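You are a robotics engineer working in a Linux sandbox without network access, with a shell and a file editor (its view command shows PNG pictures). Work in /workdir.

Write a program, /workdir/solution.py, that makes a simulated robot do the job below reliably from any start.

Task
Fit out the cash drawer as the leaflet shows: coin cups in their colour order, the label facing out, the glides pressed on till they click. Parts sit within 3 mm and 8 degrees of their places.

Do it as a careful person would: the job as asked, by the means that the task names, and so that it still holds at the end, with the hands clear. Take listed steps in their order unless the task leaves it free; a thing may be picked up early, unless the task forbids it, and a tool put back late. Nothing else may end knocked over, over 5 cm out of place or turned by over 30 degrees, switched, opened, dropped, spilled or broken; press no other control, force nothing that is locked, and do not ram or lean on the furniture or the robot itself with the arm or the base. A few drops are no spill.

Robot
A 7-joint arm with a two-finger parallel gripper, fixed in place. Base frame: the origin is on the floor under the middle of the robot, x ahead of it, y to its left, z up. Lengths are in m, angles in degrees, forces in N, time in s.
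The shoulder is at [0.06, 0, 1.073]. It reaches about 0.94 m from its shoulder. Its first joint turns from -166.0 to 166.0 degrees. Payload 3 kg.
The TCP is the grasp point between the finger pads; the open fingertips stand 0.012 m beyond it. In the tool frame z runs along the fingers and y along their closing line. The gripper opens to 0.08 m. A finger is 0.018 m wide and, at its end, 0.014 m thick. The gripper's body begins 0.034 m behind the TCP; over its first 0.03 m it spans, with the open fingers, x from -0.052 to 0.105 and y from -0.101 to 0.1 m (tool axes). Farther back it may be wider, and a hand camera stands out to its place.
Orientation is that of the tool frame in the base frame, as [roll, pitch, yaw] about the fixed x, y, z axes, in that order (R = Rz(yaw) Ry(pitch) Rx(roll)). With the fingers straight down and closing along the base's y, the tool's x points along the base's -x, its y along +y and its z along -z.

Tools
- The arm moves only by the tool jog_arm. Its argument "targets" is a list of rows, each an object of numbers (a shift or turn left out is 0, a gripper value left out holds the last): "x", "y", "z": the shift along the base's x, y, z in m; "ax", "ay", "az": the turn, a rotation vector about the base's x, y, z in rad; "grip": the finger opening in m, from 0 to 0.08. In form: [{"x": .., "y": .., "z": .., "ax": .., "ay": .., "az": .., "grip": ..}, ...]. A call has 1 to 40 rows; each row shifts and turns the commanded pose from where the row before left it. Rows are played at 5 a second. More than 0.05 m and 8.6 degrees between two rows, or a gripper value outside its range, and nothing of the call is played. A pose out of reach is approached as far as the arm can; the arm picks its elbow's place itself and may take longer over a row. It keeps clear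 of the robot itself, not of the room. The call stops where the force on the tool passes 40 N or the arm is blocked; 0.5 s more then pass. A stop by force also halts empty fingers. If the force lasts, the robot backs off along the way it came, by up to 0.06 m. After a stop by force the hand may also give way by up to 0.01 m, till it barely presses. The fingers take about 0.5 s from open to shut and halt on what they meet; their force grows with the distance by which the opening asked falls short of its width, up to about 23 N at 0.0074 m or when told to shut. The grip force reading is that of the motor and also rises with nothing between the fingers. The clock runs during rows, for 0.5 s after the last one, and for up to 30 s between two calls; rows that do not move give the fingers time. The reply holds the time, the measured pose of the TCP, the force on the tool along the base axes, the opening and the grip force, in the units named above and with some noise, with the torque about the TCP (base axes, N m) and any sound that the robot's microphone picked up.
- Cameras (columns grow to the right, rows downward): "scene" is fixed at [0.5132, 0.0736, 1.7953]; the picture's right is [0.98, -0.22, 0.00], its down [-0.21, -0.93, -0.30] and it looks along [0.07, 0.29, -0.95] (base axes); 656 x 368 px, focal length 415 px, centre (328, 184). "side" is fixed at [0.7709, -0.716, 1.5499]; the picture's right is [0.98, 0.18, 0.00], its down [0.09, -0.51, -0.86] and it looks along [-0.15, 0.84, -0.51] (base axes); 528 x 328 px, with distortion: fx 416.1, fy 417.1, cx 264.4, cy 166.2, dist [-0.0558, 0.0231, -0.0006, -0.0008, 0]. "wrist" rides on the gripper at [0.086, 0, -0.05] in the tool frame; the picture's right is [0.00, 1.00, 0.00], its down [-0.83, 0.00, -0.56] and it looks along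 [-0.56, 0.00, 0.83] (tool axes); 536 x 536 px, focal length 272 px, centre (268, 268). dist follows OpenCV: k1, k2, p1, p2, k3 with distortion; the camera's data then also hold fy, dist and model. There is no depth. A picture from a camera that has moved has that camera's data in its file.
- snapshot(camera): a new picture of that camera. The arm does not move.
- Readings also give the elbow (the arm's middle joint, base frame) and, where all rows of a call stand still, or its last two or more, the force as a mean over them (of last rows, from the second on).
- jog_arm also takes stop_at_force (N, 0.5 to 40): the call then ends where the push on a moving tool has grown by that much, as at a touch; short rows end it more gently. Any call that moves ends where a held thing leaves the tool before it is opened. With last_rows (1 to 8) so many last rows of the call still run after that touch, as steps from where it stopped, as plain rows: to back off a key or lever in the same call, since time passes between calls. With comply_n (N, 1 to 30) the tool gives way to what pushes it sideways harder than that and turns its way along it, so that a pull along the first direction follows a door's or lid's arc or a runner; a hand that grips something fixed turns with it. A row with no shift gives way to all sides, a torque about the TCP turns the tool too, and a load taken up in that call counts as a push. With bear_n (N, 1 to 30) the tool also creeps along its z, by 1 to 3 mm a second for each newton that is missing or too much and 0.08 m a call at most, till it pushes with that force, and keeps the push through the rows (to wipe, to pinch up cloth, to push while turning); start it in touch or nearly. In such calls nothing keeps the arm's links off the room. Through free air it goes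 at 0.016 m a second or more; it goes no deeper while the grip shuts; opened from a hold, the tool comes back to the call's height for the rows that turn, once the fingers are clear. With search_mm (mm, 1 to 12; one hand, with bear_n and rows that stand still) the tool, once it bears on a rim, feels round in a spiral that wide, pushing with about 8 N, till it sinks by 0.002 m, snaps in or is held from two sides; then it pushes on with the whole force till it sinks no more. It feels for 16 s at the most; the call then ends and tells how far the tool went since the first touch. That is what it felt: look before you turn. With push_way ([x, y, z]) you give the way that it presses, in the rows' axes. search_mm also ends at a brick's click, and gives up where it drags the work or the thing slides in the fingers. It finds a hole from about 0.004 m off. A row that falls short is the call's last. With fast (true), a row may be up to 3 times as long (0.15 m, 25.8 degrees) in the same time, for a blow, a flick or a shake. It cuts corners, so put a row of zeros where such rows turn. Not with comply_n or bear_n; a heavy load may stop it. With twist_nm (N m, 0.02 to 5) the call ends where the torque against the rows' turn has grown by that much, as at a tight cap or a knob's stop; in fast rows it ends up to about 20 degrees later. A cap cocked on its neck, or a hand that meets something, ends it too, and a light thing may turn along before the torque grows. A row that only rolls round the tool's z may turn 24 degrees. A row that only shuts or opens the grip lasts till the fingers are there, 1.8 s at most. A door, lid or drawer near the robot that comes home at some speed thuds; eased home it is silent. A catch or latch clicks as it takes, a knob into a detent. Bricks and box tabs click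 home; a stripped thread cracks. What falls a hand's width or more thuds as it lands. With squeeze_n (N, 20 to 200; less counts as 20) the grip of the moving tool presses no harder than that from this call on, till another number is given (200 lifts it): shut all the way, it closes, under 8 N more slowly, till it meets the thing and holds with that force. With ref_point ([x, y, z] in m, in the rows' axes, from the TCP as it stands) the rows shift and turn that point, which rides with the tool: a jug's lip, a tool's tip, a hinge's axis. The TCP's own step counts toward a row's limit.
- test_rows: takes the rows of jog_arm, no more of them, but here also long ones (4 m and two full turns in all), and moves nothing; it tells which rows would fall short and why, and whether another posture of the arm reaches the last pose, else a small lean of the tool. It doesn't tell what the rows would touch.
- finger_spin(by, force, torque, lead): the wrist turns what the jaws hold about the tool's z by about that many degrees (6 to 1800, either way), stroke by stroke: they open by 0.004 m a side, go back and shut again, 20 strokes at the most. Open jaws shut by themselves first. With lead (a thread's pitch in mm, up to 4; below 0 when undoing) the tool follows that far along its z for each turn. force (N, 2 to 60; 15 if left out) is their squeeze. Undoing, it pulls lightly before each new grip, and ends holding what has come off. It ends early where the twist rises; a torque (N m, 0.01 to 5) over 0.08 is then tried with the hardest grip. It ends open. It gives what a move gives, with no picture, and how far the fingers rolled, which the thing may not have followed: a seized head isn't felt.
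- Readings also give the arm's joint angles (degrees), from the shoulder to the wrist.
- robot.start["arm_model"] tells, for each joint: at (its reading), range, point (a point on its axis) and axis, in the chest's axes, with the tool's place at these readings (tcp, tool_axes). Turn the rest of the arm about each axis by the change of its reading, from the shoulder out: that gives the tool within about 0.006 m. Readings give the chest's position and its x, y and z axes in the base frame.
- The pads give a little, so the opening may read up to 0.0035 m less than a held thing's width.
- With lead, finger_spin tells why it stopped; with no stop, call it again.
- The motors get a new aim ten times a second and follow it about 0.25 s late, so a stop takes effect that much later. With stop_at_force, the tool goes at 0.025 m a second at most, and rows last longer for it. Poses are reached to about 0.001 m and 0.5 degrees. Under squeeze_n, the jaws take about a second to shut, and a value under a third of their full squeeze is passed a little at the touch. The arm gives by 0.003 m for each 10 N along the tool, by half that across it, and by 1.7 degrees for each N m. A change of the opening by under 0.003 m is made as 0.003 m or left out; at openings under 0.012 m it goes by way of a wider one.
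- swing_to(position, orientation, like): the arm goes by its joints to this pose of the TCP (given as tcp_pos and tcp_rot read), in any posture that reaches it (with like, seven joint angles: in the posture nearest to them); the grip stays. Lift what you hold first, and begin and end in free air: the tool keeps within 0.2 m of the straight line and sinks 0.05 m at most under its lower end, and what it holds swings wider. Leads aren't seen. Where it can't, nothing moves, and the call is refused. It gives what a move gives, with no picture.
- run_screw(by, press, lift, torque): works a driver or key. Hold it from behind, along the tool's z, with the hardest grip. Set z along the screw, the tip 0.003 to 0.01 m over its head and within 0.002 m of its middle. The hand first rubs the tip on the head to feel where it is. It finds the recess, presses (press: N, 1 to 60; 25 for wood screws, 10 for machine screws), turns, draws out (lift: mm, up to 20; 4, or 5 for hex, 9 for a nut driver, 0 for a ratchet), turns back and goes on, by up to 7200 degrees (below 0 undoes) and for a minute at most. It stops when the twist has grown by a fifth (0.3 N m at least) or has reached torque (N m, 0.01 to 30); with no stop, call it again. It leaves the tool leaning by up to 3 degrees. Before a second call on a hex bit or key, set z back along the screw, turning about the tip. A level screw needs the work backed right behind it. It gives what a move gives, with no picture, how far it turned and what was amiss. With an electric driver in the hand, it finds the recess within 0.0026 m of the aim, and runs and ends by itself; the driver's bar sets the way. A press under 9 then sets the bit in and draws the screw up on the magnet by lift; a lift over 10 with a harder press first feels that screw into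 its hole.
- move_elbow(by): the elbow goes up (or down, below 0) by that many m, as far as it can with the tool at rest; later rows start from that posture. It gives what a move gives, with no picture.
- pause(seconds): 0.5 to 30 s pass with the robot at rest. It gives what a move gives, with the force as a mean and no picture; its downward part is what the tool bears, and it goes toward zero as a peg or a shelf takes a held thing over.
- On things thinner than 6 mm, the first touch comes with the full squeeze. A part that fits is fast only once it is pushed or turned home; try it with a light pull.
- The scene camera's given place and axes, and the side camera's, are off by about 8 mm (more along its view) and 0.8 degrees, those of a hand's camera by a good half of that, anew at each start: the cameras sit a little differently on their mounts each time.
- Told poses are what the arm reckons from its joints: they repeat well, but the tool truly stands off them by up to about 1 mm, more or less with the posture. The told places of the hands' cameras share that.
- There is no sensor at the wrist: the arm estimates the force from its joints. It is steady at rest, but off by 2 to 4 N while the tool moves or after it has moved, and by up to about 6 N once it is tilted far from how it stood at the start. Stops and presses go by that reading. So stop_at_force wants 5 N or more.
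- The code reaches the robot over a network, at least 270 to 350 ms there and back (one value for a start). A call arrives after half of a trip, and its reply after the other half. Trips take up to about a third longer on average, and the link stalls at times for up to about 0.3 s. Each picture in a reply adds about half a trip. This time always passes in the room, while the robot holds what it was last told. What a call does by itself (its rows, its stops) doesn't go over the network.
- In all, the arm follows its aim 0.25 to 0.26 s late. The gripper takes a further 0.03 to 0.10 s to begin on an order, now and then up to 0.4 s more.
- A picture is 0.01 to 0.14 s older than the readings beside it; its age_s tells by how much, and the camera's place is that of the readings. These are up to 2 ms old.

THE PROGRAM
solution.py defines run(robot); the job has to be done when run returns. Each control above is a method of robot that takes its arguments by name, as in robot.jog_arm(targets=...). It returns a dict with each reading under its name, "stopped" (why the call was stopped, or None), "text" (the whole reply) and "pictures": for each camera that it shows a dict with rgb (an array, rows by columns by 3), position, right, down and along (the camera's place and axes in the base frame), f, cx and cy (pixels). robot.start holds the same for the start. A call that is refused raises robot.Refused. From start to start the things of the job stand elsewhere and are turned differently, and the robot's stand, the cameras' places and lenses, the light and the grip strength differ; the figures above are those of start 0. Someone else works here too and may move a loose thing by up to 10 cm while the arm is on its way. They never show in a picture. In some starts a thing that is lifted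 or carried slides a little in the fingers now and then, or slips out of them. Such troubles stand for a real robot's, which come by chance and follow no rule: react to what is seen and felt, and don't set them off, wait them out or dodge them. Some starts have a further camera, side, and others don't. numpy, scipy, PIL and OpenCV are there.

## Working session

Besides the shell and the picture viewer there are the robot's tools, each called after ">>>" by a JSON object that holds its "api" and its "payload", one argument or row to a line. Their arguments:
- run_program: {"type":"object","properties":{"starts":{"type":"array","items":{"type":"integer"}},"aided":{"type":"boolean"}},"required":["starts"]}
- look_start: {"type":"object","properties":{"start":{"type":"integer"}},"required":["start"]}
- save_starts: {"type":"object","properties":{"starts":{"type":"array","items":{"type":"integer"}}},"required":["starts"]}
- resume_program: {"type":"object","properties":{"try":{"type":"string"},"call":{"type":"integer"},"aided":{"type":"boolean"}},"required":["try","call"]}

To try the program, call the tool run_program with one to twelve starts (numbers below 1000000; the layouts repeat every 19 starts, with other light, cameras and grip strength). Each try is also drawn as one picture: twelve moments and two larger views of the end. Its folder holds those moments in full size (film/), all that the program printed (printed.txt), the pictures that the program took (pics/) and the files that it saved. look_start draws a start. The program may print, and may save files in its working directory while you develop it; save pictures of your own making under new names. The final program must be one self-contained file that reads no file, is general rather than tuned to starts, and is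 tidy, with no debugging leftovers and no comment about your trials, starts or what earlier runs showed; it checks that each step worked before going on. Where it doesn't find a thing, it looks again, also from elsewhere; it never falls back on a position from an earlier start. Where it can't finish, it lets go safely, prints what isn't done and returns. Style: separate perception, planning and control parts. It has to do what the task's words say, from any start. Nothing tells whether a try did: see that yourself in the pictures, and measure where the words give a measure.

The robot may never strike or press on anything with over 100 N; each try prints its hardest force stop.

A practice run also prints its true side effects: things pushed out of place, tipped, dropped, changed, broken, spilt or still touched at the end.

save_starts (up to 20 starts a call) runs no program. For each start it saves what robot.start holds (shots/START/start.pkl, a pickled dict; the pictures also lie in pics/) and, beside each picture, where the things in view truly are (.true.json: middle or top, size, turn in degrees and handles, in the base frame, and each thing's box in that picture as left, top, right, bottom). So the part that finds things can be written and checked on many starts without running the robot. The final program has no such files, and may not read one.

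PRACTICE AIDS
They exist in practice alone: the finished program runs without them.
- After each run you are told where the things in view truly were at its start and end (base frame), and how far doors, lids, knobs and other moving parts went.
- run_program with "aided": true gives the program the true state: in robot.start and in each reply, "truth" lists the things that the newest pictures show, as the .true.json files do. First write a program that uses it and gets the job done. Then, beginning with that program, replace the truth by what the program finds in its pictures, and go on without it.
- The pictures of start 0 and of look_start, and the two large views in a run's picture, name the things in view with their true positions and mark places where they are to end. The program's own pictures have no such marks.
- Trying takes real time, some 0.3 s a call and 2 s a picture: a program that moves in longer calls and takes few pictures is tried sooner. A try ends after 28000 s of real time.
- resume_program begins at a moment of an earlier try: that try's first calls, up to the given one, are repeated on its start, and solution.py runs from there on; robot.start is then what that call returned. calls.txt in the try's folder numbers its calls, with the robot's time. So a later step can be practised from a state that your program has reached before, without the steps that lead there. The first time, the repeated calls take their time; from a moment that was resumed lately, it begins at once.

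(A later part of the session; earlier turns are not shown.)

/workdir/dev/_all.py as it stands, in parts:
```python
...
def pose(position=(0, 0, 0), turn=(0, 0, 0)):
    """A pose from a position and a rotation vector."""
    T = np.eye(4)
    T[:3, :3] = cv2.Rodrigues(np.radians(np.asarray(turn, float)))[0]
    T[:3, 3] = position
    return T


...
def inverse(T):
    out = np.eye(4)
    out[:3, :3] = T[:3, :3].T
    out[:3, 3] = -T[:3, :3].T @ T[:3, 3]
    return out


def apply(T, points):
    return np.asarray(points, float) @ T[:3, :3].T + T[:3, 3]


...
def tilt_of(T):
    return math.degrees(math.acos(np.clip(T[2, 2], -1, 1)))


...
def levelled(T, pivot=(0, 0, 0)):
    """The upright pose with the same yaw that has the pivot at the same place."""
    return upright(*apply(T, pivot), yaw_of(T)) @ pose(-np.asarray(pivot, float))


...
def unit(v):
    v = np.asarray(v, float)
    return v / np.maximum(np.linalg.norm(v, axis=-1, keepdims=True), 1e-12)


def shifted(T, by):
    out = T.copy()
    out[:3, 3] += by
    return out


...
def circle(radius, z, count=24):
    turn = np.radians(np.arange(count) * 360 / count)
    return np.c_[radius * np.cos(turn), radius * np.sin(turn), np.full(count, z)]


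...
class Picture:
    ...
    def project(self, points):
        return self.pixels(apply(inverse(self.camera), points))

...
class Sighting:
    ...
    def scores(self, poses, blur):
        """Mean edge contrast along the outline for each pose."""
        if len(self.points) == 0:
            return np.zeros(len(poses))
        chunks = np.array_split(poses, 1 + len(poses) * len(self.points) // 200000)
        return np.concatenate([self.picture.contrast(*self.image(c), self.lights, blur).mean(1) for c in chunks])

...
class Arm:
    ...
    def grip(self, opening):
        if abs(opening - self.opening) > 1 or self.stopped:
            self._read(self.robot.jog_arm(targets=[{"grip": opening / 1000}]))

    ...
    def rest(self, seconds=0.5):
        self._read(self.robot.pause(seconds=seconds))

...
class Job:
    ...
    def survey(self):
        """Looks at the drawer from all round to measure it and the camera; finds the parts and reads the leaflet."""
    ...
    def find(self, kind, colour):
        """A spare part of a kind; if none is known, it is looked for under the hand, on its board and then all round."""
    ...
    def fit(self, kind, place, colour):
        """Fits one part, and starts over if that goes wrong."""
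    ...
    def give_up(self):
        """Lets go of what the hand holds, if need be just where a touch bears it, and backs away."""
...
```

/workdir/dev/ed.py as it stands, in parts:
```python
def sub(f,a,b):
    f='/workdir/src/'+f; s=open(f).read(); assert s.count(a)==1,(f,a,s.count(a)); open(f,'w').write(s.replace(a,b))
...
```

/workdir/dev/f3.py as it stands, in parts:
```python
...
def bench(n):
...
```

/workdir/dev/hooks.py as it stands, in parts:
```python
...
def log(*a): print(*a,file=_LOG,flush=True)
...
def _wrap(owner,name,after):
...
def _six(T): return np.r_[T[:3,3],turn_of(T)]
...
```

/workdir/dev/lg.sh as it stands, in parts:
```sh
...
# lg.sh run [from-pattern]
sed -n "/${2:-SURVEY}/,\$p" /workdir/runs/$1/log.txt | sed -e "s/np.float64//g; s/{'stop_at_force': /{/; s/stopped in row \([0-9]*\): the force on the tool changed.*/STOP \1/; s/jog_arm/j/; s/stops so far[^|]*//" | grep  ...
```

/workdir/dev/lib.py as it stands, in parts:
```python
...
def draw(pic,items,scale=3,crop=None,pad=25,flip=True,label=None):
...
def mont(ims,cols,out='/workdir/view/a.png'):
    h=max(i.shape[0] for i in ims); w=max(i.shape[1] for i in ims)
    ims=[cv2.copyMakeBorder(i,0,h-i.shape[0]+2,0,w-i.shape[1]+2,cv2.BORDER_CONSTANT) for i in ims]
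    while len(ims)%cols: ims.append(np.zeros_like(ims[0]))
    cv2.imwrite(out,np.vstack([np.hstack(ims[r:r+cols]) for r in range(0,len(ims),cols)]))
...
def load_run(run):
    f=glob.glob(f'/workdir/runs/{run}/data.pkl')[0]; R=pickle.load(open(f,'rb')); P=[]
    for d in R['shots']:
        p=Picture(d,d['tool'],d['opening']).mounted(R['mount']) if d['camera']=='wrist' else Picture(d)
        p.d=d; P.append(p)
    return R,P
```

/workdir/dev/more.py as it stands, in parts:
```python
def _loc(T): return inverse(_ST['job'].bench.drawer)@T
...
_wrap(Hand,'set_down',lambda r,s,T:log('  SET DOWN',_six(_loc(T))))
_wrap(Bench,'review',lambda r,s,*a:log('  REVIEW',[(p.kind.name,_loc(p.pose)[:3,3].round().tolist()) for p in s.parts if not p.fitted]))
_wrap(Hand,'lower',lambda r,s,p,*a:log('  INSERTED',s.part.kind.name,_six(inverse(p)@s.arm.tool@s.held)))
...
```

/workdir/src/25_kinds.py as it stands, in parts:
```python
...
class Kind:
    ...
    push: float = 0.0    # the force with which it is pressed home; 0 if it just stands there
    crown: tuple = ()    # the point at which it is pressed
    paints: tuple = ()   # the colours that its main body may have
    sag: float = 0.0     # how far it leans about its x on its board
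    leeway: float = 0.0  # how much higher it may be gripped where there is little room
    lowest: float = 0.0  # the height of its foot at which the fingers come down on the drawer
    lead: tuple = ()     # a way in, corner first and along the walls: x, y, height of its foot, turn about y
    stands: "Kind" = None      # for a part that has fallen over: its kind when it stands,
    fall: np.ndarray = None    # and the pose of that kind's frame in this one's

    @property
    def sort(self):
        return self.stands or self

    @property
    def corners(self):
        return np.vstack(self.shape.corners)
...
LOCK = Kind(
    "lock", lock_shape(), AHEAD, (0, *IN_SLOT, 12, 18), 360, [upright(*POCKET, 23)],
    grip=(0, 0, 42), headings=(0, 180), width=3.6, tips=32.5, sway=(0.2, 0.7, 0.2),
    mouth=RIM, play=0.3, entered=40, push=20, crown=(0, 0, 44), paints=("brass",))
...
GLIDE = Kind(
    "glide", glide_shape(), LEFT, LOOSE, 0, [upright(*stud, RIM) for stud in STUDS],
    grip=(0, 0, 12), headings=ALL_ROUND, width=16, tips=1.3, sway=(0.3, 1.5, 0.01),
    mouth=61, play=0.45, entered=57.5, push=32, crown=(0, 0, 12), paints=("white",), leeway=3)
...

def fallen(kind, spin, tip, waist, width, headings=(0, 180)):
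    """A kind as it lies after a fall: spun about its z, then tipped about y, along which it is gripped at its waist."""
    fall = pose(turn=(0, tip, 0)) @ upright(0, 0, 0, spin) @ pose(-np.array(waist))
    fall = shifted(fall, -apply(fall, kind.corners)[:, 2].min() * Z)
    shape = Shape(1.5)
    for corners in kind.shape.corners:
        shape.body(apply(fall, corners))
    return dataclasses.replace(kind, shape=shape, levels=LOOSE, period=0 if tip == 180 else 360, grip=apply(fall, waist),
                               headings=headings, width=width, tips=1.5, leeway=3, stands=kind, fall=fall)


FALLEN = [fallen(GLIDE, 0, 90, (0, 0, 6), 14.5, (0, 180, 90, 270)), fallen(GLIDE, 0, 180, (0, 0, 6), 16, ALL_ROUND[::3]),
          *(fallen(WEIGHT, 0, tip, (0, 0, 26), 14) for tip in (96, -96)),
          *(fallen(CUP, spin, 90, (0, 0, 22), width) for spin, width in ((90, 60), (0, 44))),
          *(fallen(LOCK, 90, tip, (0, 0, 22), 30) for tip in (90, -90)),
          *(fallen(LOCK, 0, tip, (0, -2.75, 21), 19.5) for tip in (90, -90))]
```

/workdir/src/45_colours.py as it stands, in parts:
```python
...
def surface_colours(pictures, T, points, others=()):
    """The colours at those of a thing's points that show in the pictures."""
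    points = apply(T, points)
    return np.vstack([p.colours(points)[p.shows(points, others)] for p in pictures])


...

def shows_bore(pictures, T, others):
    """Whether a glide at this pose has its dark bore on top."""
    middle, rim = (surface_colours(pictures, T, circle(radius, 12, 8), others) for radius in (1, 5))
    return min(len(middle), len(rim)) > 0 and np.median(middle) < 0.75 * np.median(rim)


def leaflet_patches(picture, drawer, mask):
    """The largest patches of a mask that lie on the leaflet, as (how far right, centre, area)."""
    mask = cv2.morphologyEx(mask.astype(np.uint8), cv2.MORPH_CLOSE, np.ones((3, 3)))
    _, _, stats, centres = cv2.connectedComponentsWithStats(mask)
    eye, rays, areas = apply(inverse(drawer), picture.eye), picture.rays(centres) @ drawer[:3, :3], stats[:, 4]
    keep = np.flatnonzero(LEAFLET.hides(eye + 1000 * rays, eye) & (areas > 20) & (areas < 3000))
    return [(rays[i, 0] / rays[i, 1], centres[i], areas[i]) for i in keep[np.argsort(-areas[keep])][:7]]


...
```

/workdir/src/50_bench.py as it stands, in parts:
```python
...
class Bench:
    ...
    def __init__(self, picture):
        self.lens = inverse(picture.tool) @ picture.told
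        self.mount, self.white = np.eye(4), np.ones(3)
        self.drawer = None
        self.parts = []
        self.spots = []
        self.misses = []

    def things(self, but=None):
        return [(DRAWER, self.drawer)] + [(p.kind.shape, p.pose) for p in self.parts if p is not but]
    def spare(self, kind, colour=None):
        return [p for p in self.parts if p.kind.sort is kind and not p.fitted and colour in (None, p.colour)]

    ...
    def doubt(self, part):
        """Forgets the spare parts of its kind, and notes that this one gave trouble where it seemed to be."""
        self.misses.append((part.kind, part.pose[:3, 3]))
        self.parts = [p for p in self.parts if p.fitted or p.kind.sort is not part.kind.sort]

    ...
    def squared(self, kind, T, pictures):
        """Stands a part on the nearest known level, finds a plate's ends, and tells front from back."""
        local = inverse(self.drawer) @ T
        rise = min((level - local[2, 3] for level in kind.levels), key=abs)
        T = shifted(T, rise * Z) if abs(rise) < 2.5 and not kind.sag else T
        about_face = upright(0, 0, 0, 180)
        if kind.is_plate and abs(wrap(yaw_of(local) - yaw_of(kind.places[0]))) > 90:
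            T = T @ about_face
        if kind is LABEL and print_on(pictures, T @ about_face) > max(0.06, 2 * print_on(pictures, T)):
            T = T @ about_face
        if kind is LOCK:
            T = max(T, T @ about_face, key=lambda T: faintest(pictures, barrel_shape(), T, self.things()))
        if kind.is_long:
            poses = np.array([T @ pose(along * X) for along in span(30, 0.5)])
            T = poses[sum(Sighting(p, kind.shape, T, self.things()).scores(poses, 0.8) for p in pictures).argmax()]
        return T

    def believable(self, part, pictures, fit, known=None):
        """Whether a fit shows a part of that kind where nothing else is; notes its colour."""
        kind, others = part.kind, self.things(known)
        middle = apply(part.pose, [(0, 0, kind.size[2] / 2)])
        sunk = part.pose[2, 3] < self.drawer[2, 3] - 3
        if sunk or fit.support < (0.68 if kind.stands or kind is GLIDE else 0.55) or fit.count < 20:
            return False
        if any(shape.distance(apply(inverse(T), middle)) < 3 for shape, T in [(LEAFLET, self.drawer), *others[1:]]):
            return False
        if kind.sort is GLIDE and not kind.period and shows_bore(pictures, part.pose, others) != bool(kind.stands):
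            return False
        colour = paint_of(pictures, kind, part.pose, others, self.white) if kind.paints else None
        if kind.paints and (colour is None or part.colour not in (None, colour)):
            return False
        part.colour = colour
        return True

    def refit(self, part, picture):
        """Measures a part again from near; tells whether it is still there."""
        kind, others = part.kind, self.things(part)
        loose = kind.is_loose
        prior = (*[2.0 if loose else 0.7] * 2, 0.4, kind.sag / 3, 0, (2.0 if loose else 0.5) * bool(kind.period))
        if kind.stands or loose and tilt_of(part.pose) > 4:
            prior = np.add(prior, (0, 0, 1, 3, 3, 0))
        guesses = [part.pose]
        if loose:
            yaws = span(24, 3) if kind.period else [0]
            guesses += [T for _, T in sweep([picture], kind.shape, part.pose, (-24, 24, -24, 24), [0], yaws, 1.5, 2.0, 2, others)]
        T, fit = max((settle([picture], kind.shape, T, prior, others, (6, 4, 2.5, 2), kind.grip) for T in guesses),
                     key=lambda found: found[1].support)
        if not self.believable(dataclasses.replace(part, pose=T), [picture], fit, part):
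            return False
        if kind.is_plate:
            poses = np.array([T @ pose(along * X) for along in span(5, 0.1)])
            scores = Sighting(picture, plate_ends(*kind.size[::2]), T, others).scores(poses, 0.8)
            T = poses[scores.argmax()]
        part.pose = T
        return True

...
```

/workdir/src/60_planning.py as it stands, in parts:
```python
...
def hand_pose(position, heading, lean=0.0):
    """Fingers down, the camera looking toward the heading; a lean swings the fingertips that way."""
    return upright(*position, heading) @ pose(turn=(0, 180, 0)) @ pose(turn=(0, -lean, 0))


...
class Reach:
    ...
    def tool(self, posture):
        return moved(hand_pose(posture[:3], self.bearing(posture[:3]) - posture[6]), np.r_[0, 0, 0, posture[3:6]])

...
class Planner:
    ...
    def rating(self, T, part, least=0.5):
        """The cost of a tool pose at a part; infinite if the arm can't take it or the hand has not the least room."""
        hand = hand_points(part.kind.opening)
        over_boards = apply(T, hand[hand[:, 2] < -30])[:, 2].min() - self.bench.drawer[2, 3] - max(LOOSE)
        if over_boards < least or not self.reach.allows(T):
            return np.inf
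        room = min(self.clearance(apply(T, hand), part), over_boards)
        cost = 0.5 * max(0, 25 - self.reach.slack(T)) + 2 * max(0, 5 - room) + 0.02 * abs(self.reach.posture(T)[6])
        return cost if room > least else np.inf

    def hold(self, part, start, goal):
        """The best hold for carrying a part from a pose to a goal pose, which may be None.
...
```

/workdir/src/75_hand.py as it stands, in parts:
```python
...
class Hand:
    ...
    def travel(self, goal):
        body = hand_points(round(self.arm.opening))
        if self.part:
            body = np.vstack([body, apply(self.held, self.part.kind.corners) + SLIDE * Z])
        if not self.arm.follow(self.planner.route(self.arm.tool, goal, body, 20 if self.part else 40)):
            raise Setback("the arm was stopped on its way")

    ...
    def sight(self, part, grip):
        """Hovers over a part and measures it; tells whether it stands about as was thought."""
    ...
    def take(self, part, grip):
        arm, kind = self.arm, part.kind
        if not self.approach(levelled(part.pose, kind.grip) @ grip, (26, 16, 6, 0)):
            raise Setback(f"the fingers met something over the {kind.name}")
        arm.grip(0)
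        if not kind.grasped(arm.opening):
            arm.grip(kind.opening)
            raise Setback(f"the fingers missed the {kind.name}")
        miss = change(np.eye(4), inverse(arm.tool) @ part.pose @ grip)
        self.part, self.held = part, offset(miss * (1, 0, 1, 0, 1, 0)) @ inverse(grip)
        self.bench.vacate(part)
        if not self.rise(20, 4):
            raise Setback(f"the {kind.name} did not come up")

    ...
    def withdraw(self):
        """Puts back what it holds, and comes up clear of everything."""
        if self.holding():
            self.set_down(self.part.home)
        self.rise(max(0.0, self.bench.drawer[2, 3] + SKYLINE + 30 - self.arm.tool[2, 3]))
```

```bash
cd /workdir && tail -32 runs/022_start1/log.txt | sed 's/np.float64//g' | cut -c1-150; cd dev; python - <<'E'
from lib import *
R,P=load_run('022_start1'); n=len(P); D=R['drawer']
def crop(p,at,h=60):
    c=p.project(at).astype(int); return draw(p,[],4,crop=(max(c[0]-h,0),max(c[1]-h,0),min(c[0]+h,536),min(c[1]+h,536)))
mont([crop(P[n-4],apply(D,(-239,-191,26))),crop(P[n-3],P[n-3].tool[:3,3]),crop(P[n-2],apply(D,(-250,-205,20))),crop(P[n-1],apply(D,(-250,-205,20)))],4)
E
```

```text
[70] pic 11 t=645.8 q=[79.0, 33.8, 12.5, 112.1, -43.1, 58.3, -34.8]
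  refit glide True [-0.02 -0.06 -0.26 -0.   -0.14  0.98] [((0.85), 40), ((0.64), 30), ((0.6), 28)] est-true [-0.54 -0.76 -1.93] tilt 86
[71] jog_arm 6 {'stop_at_force': 8.0} [-364.75 -228.12   41.35] F [-2.1, -0.4, 1.3] op 0.024 
[72] jog_arm 5 {'stop_at_force': 8.0} [-364.89 -227.97   33.95] F [-2.4, -0.7, 2.6] op 0.024 stopped in row 5: the force on the tool changed by as muc
  SETBACK in take the fingers met something over the glide
ERR the fingers met something over the glide
[73] jog_arm 10  [-364.39 -227.48  109.65] F [-1.9, -0.5, 0.3] op 0.024 
RIGHT glide 0 [-239.59 -190.9    18.      0.      0.    -22.48]
PLAN 28 48 14 [-248.88 -197.29   32.72]
[74] jog_arm 12  [-239.5  -191.06   89.25] F [0.0, -2.0, -0.5] op 0.024 
[76] pic 12 t=659.0 q=[14.3, 32.3, 46.9, 143.2, -11.2, -1.9, -48.1]
  refit glide True [ 0.22  0.3  -0.95 -0.04 -0.86  1.84] [((0.94), 44), ((0.53), 26), ((0.59), 29)] est-true [125.16  36.54  16.1 ] tilt 86
[77] jog_arm 7 {'stop_at_force': 8.0} [-239.22 -191.48   58.95] F [1.3, -1.1, -1.4] op 0.024 
[78] jog_arm 5 {'stop_at_force': 8.0} [-239.5  -190.91   49.35] F [0.9, -1.5, -0.4] op 0.024 
[79] jog_arm 4 {'stop_at_force': 8.0} [-239.71 -190.84   38.95] F [-0.4, -2.9, -1.2] op 0.024 
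[80] jog_arm 5 {'stop_at_force': 8.0} [-239.64 -190.77   33.95] F [-1.3, -2.9, 1.8] op 0.024 
[81] jog_arm 1  [-239.5  -190.35   34.05] F [-2.1, -1.9, 1.8] op 0.0144 
[82] jog_arm 5  [-239.22 -190.92   52.75] F [0.5, -0.8, -1.4] op 0.0144 
  TAKEN glide white [-239.27 -190.7    17.05   -0.21   -0.84  -20.64] heading 159 lean 28 [ 0.63  0.    0.97  0.    0.76 -0.  ]
[84] pic 13 t=672.4 q=[18.5, 38.1, 41.4, 140.7, -13.2, -4.0, -50.2]
[85] jog_arm 21  [-249.12 -197.42   53.05] F [-2.1, -2.4, -0.4] op 0.0144 
[86] jog_arm 15 {'stop_at_force': 8.0} [-249.48 -198.33   33.75] F [-0.7, -1.9, 0.6] op 0.0144 stopped in row 15: the force on the tool changed by as 
[87] jog_arm 1  [-248.63 -197.2    35.75] F [-1.2, -1.9, 0.1] op 0.0144 
[88] jog_arm 1  [-248.7  -197.27   35.65] F [-1.3, -2.0, 0.1] op 0.0248 
[89] jog_arm 5  [-248.56 -197.7    75.15] F [-2.0, -3.1, 0.8] op 0.0248 
[90] jog_arm 27  [-249.06 -219.55  214.85] F [0.1, -0.9, -0.1] op 0.0248 
[91] jog_arm 1  [-248.99 -219.62  215.05] F [0.2, -0.9, 0.0] op 0.08 
[93] pic 14 t=696.9 q=[32.4, 10.4, 38.9, 124.5, 0.4, 60.9, 26.4]
[94] jog_arm 14  [-225.93 -197.14  213.05] F [-2.9, -0.6, 2.0] op 0.08 
[96] pic 15 t=702.7 q=[30.0, 9.4, 43.5, 127.3, -23.9, 55.7, -46.3]
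RESULT glide fallen [-253.86 -219.11    0.      0.      0.    -24.53] est-true [110.68   8.09  -0.95] tilt 86
cpu 160.110198075
```

View /workdir/view/a.png

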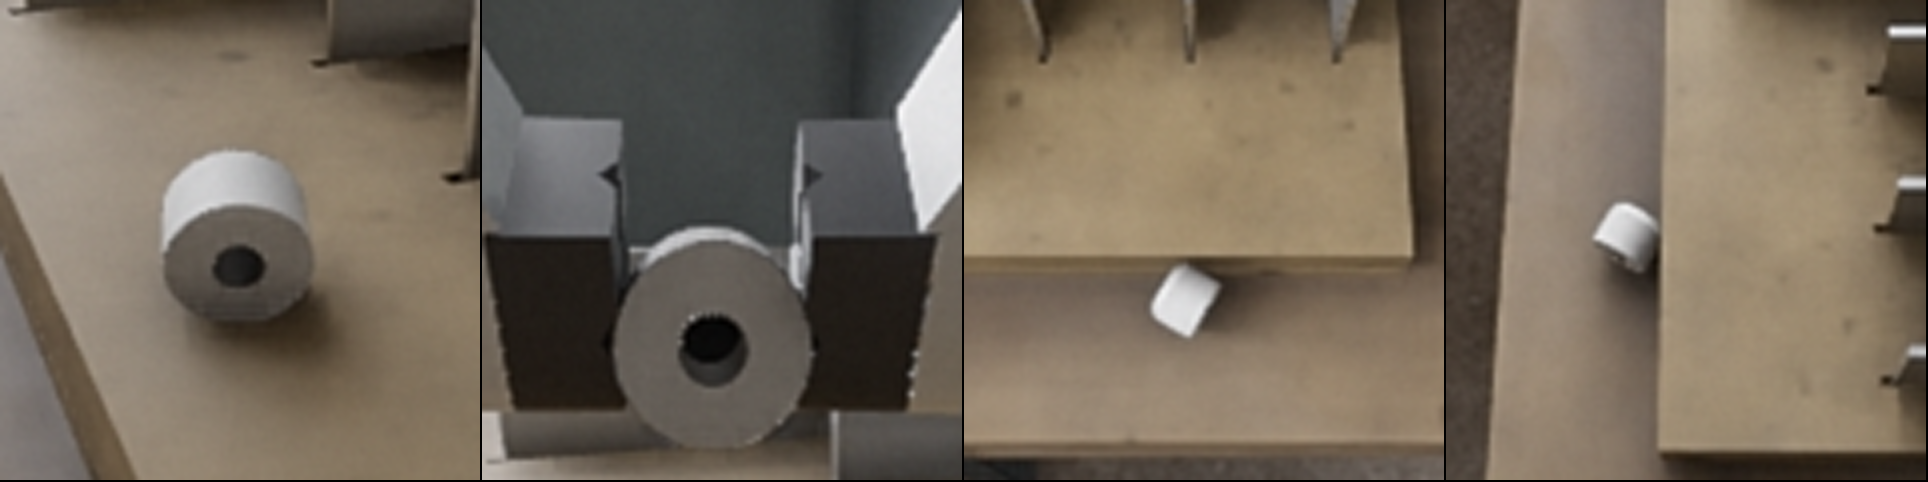

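```bash
cd /workdir/dev && python - <<'E'
from ed import *
s=open('/workdir/src/45_colours.py').read()
a=s.index('def shows_bore'); b=s.index('def leaflet_patches')
s=s[:a]+'''def bore_is_on_top(pictures, T, others):
    """Whether the pictures show a glide's dark bore at the end that this pose takes for its top."""
    votes = 0.0
    for picture in pictures:
        facing = unit(apply(inverse(T), picture.eye))[2]
        middle, rim = (surface_colours([picture], T, circle(radius, 12 * (facing > 0), 8), others) for radius in (1, 5))
        if abs(facing) > 0.25 and len(middle) and len(rim):
            votes += facing * (0.75 - np.median(middle) / max(np.median(rim), 1))
    return votes > 0


'''+s[b:]
open('/workdir/src/45_colours.py','w').write(s)
sub('25_kinds.py','fall: np.ndarray = None    # and','fall: np.ndarray = dataclasses.field(default_factory=pose)    # and')
sub('25_kinds.py','width, headings=(0, 180)):','width, headings=(0, 180), roll=0):')
sub('25_kinds.py','fall = pose(turn=(0, tip, 0)) @','fall = pose(turn=(roll, 0, 0)) @ pose(turn=(0, tip, 0)) @')
sub('25_kinds.py','(0, 0, 26), 14) for','(0, 0, 26), 14, roll=-3) for')
sub('50_bench.py','''        if kind.sort is GLIDE and not kind.period and shows_bore(pictures, part.pose, others) != bool(kind.stands):
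''','''        if kind.sort is GLIDE and not kind.period and bore_is_on_top(pictures, part.pose @ kind.fall, others):
''')
sub('50_bench.py','''        if kind.is_long:
            poses''','''        if kind.stands is GLIDE and kind.period and bore_is_on_top(pictures, T @ kind.fall, ()):
            T = T @ about_face
        if kind.is_long:
            poses''')
sub('50_bench.py','''            T = poses[scores.argmax()]
        part.pose = T
''','''            T = poses[scores.argmax()]
        part.pose = self.squared(kind, T, [picture]) if kind.stands else T
''')
sub('50_bench.py','''        self.misses = []
''','''        self.misses = []
        self.blocked = []
''')
sub('75_hand.py','''(26, 16, 6, 0)):
''','''(26, 16, 6, 0)):
            self.bench.blocked.append(levelled(part.pose, kind.grip) @ grip)
''')
sub('60_planning.py','''        return cost if room > least else np.inf
''','''        cost += 20 * sum(np.linalg.norm(T[:3, 3] - B[:3, 3]) < 12 and abs(T[:3, 1] @ B[:3, 1]) > 0.87 for B in self.bench.blocked)
        return cost if room > least else np.inf
''')
E
cat > x_glide.py <<'E'
def _run(robot):
    job=Job(robot); job.survey(); hand,arm,b=job.hand,job.arm,job.bench
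    rng=np.random.default_rng(int(abs(b.drawer[0,3])*10)%1000)
    b.spots=[p.pose[:3,3] for p in b.spare(GLIDE)]
    for kind,n in ((GLIDE,4),(LOCK,1)):
      for i in range(n):
        try:
            part=job.find(kind,None)
            for _ in range(3):
                h=job.planner.hold(part,part.pose,None)
                if hand.sight(part,h[0]): break
            hand.take(part,h[0])
            T=b.drawer@hand_pose((rng.uniform(-70,70),rng.uniform(-40,40),100),rng.uniform(30,150),rng.uniform(35,50))
            T=shifted(T,(b.drawer[2,3]+95-apply(T@hand.held,kind.corners)[:,2].min())*Z)
            hand.travel(T); arm.grip(kind.opening+10); hand.part=None; arm.rest(1.0); log('DROPPED'); b.doubt(part)
        except Setback as e:
            log('ERR',e); hand.withdraw(); b.doubt(part)
        try: job.fit(kind,kind.places[i],None); log('FITTED')
        except Setback as e: log('FAILED',e); job.give_up()
E
cat >> more.py <<'E'
_wrap(Planner,'righting',lambda r,s,p:log('  RIGHTING',p.kind.name,FALLEN.index(p.kind),_six(_loc(p.pose)),round(180-tilt_of(r[0])),round(180-tilt_of(r[1])),round(tilt_of(r[1]@inverse(r[0])@p.kind.fall)),_loc(r[1])[:3,3]))
E
sed -i "s/log('  REVIEW',\[(p.kind.name,/log('  REVIEW',[(p.kind.name+'*'*bool(p.kind.stands),/" more.py
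cd .. && dev/build.sh dev/x_glide.py
```

```text
1836 lines
```

>>> {"api": "run_program", "payload": {
  "starts": [4,5,6],
  "aided": true
}}

```text
start 4: the program ran to its end; ended at 2425 s after 819 calls; force stops 1, the hardest at 156 N; side effects: none; picture: runs/023_start4/film.png
truly, at the start (base frame, m): long divider middle [0.2, 0.585, 0.767], turned 45.0 degrees; cross divider middle [0.284, 0.499, 0.767], turned 45.0 degrees; cross divider middle [0.255, 0.527, 0.767], turned 45.0 degrees; cross divider middle [0.227, 0.555, 0.767], turned 45.0 degrees; yellow coin cup middle [0.621, 0.213, 0.775], turned -35.0 degrees; note weight middle [0.597, 0.041, 0.77], turned 40.0 degrees; red coin cup middle [0.523, 0.101, 0.775], turned -45.0 degrees; note weight middle [0.643, 0.1, 0.77], turned 49.0 degrees; green coin cup middle [0.677, 0.256, 0.775], turned -45.0 degrees; note weight middle [0.704, 0.131, 0.77], turned 67.0 degrees; blue coin cup middle [0.56, 0.167, 0.775], turned 130.0 degrees; note weight middle [0.748, 0.186, 0.77], turned 45.0 degrees; drawer lock middle [0.41, 0.17, 0.767], turned -45.0 degrees; drawer pull middle [0.331, 0.245, 0.759], turned -45.0 degrees; cash label middle [0.257, 0.327, 0.764], turned -45.0 degrees; drawer glide middle [0.183, 0.627, 0.764], turned 98.0 degrees
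truly, at the end (base frame, m): long divider middle [0.111, 0.606, 0.758], turned 126.0 degrees; cross divider middle [0.284, 0.499, 0.767], turned 45.0 degrees; cross divider middle [0.255, 0.527, 0.767], turned 45.0 degrees; cross divider middle [0.228, 0.554, 0.767], turned 45.0 degrees; yellow coin cup middle [0.621, 0.213, 0.775], turned -35.0 degrees; note weight middle [0.597, 0.041, 0.77], turned 40.0 degrees; red coin cup middle [0.523, 0.101, 0.775], turned -45.0 degrees; note weight middle [0.643, 0.1, 0.77], turned 49.0 degrees; green coin cup middle [0.677, 0.256, 0.775], turned -45.0 degrees; note weight middle [0.704, 0.131, 0.77], turned 67.0 degrees; blue coin cup middle [0.56, 0.167, 0.775], turned 130.0 degrees; note weight middle [0.748, 0.186, 0.77], turned 45.0 degrees; drawer lock middle [0.378, 0.41, 0.756], turned 150.0 degrees; drawer pull middle [0.331, 0.245, 0.759], turned -45.0 degrees; cash label middle [0.114, 0.548, 0.759], turned -45.0 degrees; drawer glide middle [0.419, 0.554, 0.799], turned 78.0 degrees

start 5: the program ran to its end; ended at 1313 s after 540 calls; force stops 1, the hardest at 40 N; side effects: none; picture: runs/023_start5/film.png
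truly, at the start (base frame, m): long divider middle [0.2, 0.514, 0.767], turned 45.0 degrees; cross divider middle [0.284, 0.428, 0.767], turned 45.0 degrees; cross divider middle [0.255, 0.456, 0.767], turned 45.0 degrees; cross divider middle [0.227, 0.484, 0.767], turned 45.0 degrees; yellow coin cup middle [0.625, 0.14, 0.775], turned -44.0 degrees; note weight middle [0.591, -0.06, 0.77], turned -30.0 degrees; red coin cup middle [0.532, 0.008, 0.775], turned 121.0 degrees; note weight middle [0.639, 0.011, 0.77], turned 35.0 degrees; green coin cup middle [0.677, 0.185, 0.775], turned -45.0 degrees; note weight middle [0.695, 0.063, 0.77], turned 52.0 degrees; blue coin cup middle [0.562, 0.075, 0.775], turned -49.0 degrees; note weight middle [0.743, 0.115, 0.77], turned 41.0 degrees; drawer lock middle [0.41, 0.099, 0.767], turned -45.0 degrees; drawer pull middle [0.331, 0.174, 0.759], turned -45.0 degrees; cash label middle [0.257, 0.257, 0.764], turned -45.0 degrees; drawer glide middle [0.139, 0.519, 0.764], turned -22.0 degrees
truly, at the end (base frame, m): long divider middle [0.2, 0.514, 0.767], turned 45.0 degrees; cross divider middle [0.284, 0.428, 0.767], turned 45.0 degrees; cross divider middle [0.257, 0.457, 0.767], turned 45.0 degrees; cross divider middle [0.227, 0.484, 0.767], turned 45.0 degrees; yellow coin cup middle [0.625, 0.14, 0.775], turned -44.0 degrees; note weight middle [0.591, -0.06, 0.77], turned -30.0 degrees; red coin cup middle [0.532, 0.008, 0.775], turned 121.0 degrees; note weight middle [0.639, 0.011, 0.77], turned 35.0 degrees; green coin cup middle [0.677, 0.185, 0.775], turned -45.0 degrees; note weight middle [0.695, 0.063, 0.77], turned 52.0 degrees; blue coin cup middle [0.562, 0.075, 0.775], turned -49.0 degrees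; note weight middle [0.743, 0.115, 0.77], turned 41.0 degrees; drawer lock middle [0.456, 0.173, 0.785], turned -45.0 degrees; drawer pull middle [0.331, 0.174, 0.759], turned -45.0 degrees; cash label middle [0.257, 0.257, 0.764], turned -45.0 degrees; drawer glide middle [0.419, 0.483, 0.799], turned -51.0 degrees

start 6: the program ran to its end; ended at 575 s after 226 calls; force stops 0; side effects: none; picture: runs/023_start6/film.png
truly, at the start (base frame, m): long divider middle [0.306, 0.691, 0.767], turned 45.0 degrees; cross divider middle [0.39, 0.605, 0.767], turned 45.0 degrees; cross divider middle [0.361, 0.633, 0.767], turned 45.0 degrees; cross divider middle [0.333, 0.661, 0.767], turned 45.0 degrees; yellow coin cup middle [0.736, 0.321, 0.775], turned -43.0 degrees; note weight middle [0.701, 0.141, 0.77], turned 51.0 degrees; red coin cup middle [0.629, 0.207, 0.775], turned -45.0 degrees; note weight middle [0.742, 0.184, 0.77], turned 42.0 degrees; green coin cup middle [0.783, 0.362, 0.775], turned -45.0 degrees; note weight middle [0.799, 0.249, 0.77], turned 42.0 degrees; blue coin cup middle [0.678, 0.254, 0.775], turned -45.0 degrees; note weight middle [0.843, 0.285, 0.77], turned 60.0 degrees; drawer lock middle [0.516, 0.276, 0.767], turned -45.0 degrees; drawer pull middle [0.437, 0.351, 0.759], turned -45.0 degrees; cash label middle [0.363, 0.433, 0.764], turned -45.0 degrees; drawer glide middle [0.273, 0.71, 0.764], turned -123.0 degrees
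truly, at the end (base frame, m): long divider middle [0.306, 0.691, 0.767], turned 45.0 degrees; cross divider middle [0.39, 0.605, 0.767], turned 45.0 degrees; cross divider middle [0.361, 0.633, 0.767], turned 45.0 degrees; cross divider middle [0.333, 0.661, 0.767], turned 45.0 degrees; yellow coin cup middle [0.736, 0.321, 0.775], turned -43.0 degrees; note weight middle [0.701, 0.141, 0.77], turned 51.0 degrees; red coin cup middle [0.629, 0.207, 0.775], turned -45.0 degrees; note weight middle [0.742, 0.184, 0.77], turned 42.0 degrees; green coin cup middle [0.783, 0.362, 0.775], turned -45.0 degrees; note weight middle [0.799, 0.249, 0.77], turned 42.0 degrees; blue coin cup middle [0.678, 0.254, 0.775], turned -45.0 degrees; note weight middle [0.843, 0.285, 0.77], turned 60.0 degrees; drawer lock middle [0.516, 0.276, 0.767], turned -45.0 degrees; drawer pull middle [0.437, 0.351, 0.759], turned -45.0 degrees; cash label middle [0.363, 0.433, 0.764], turned -45.0 degrees; drawer glide middle [0.525, 0.66, 0.799], turned -173.0 degrees
Traceback (most recent call last):
  File "solution.py", line 1811, in run
    try: _run(R)
         ~~~~^^^
  File "solution.py", line 1827, in _run
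    if hand.sight(part,h[0]): break
                       ~^^^
TypeError: 'NoneType' object is not subscriptable
```

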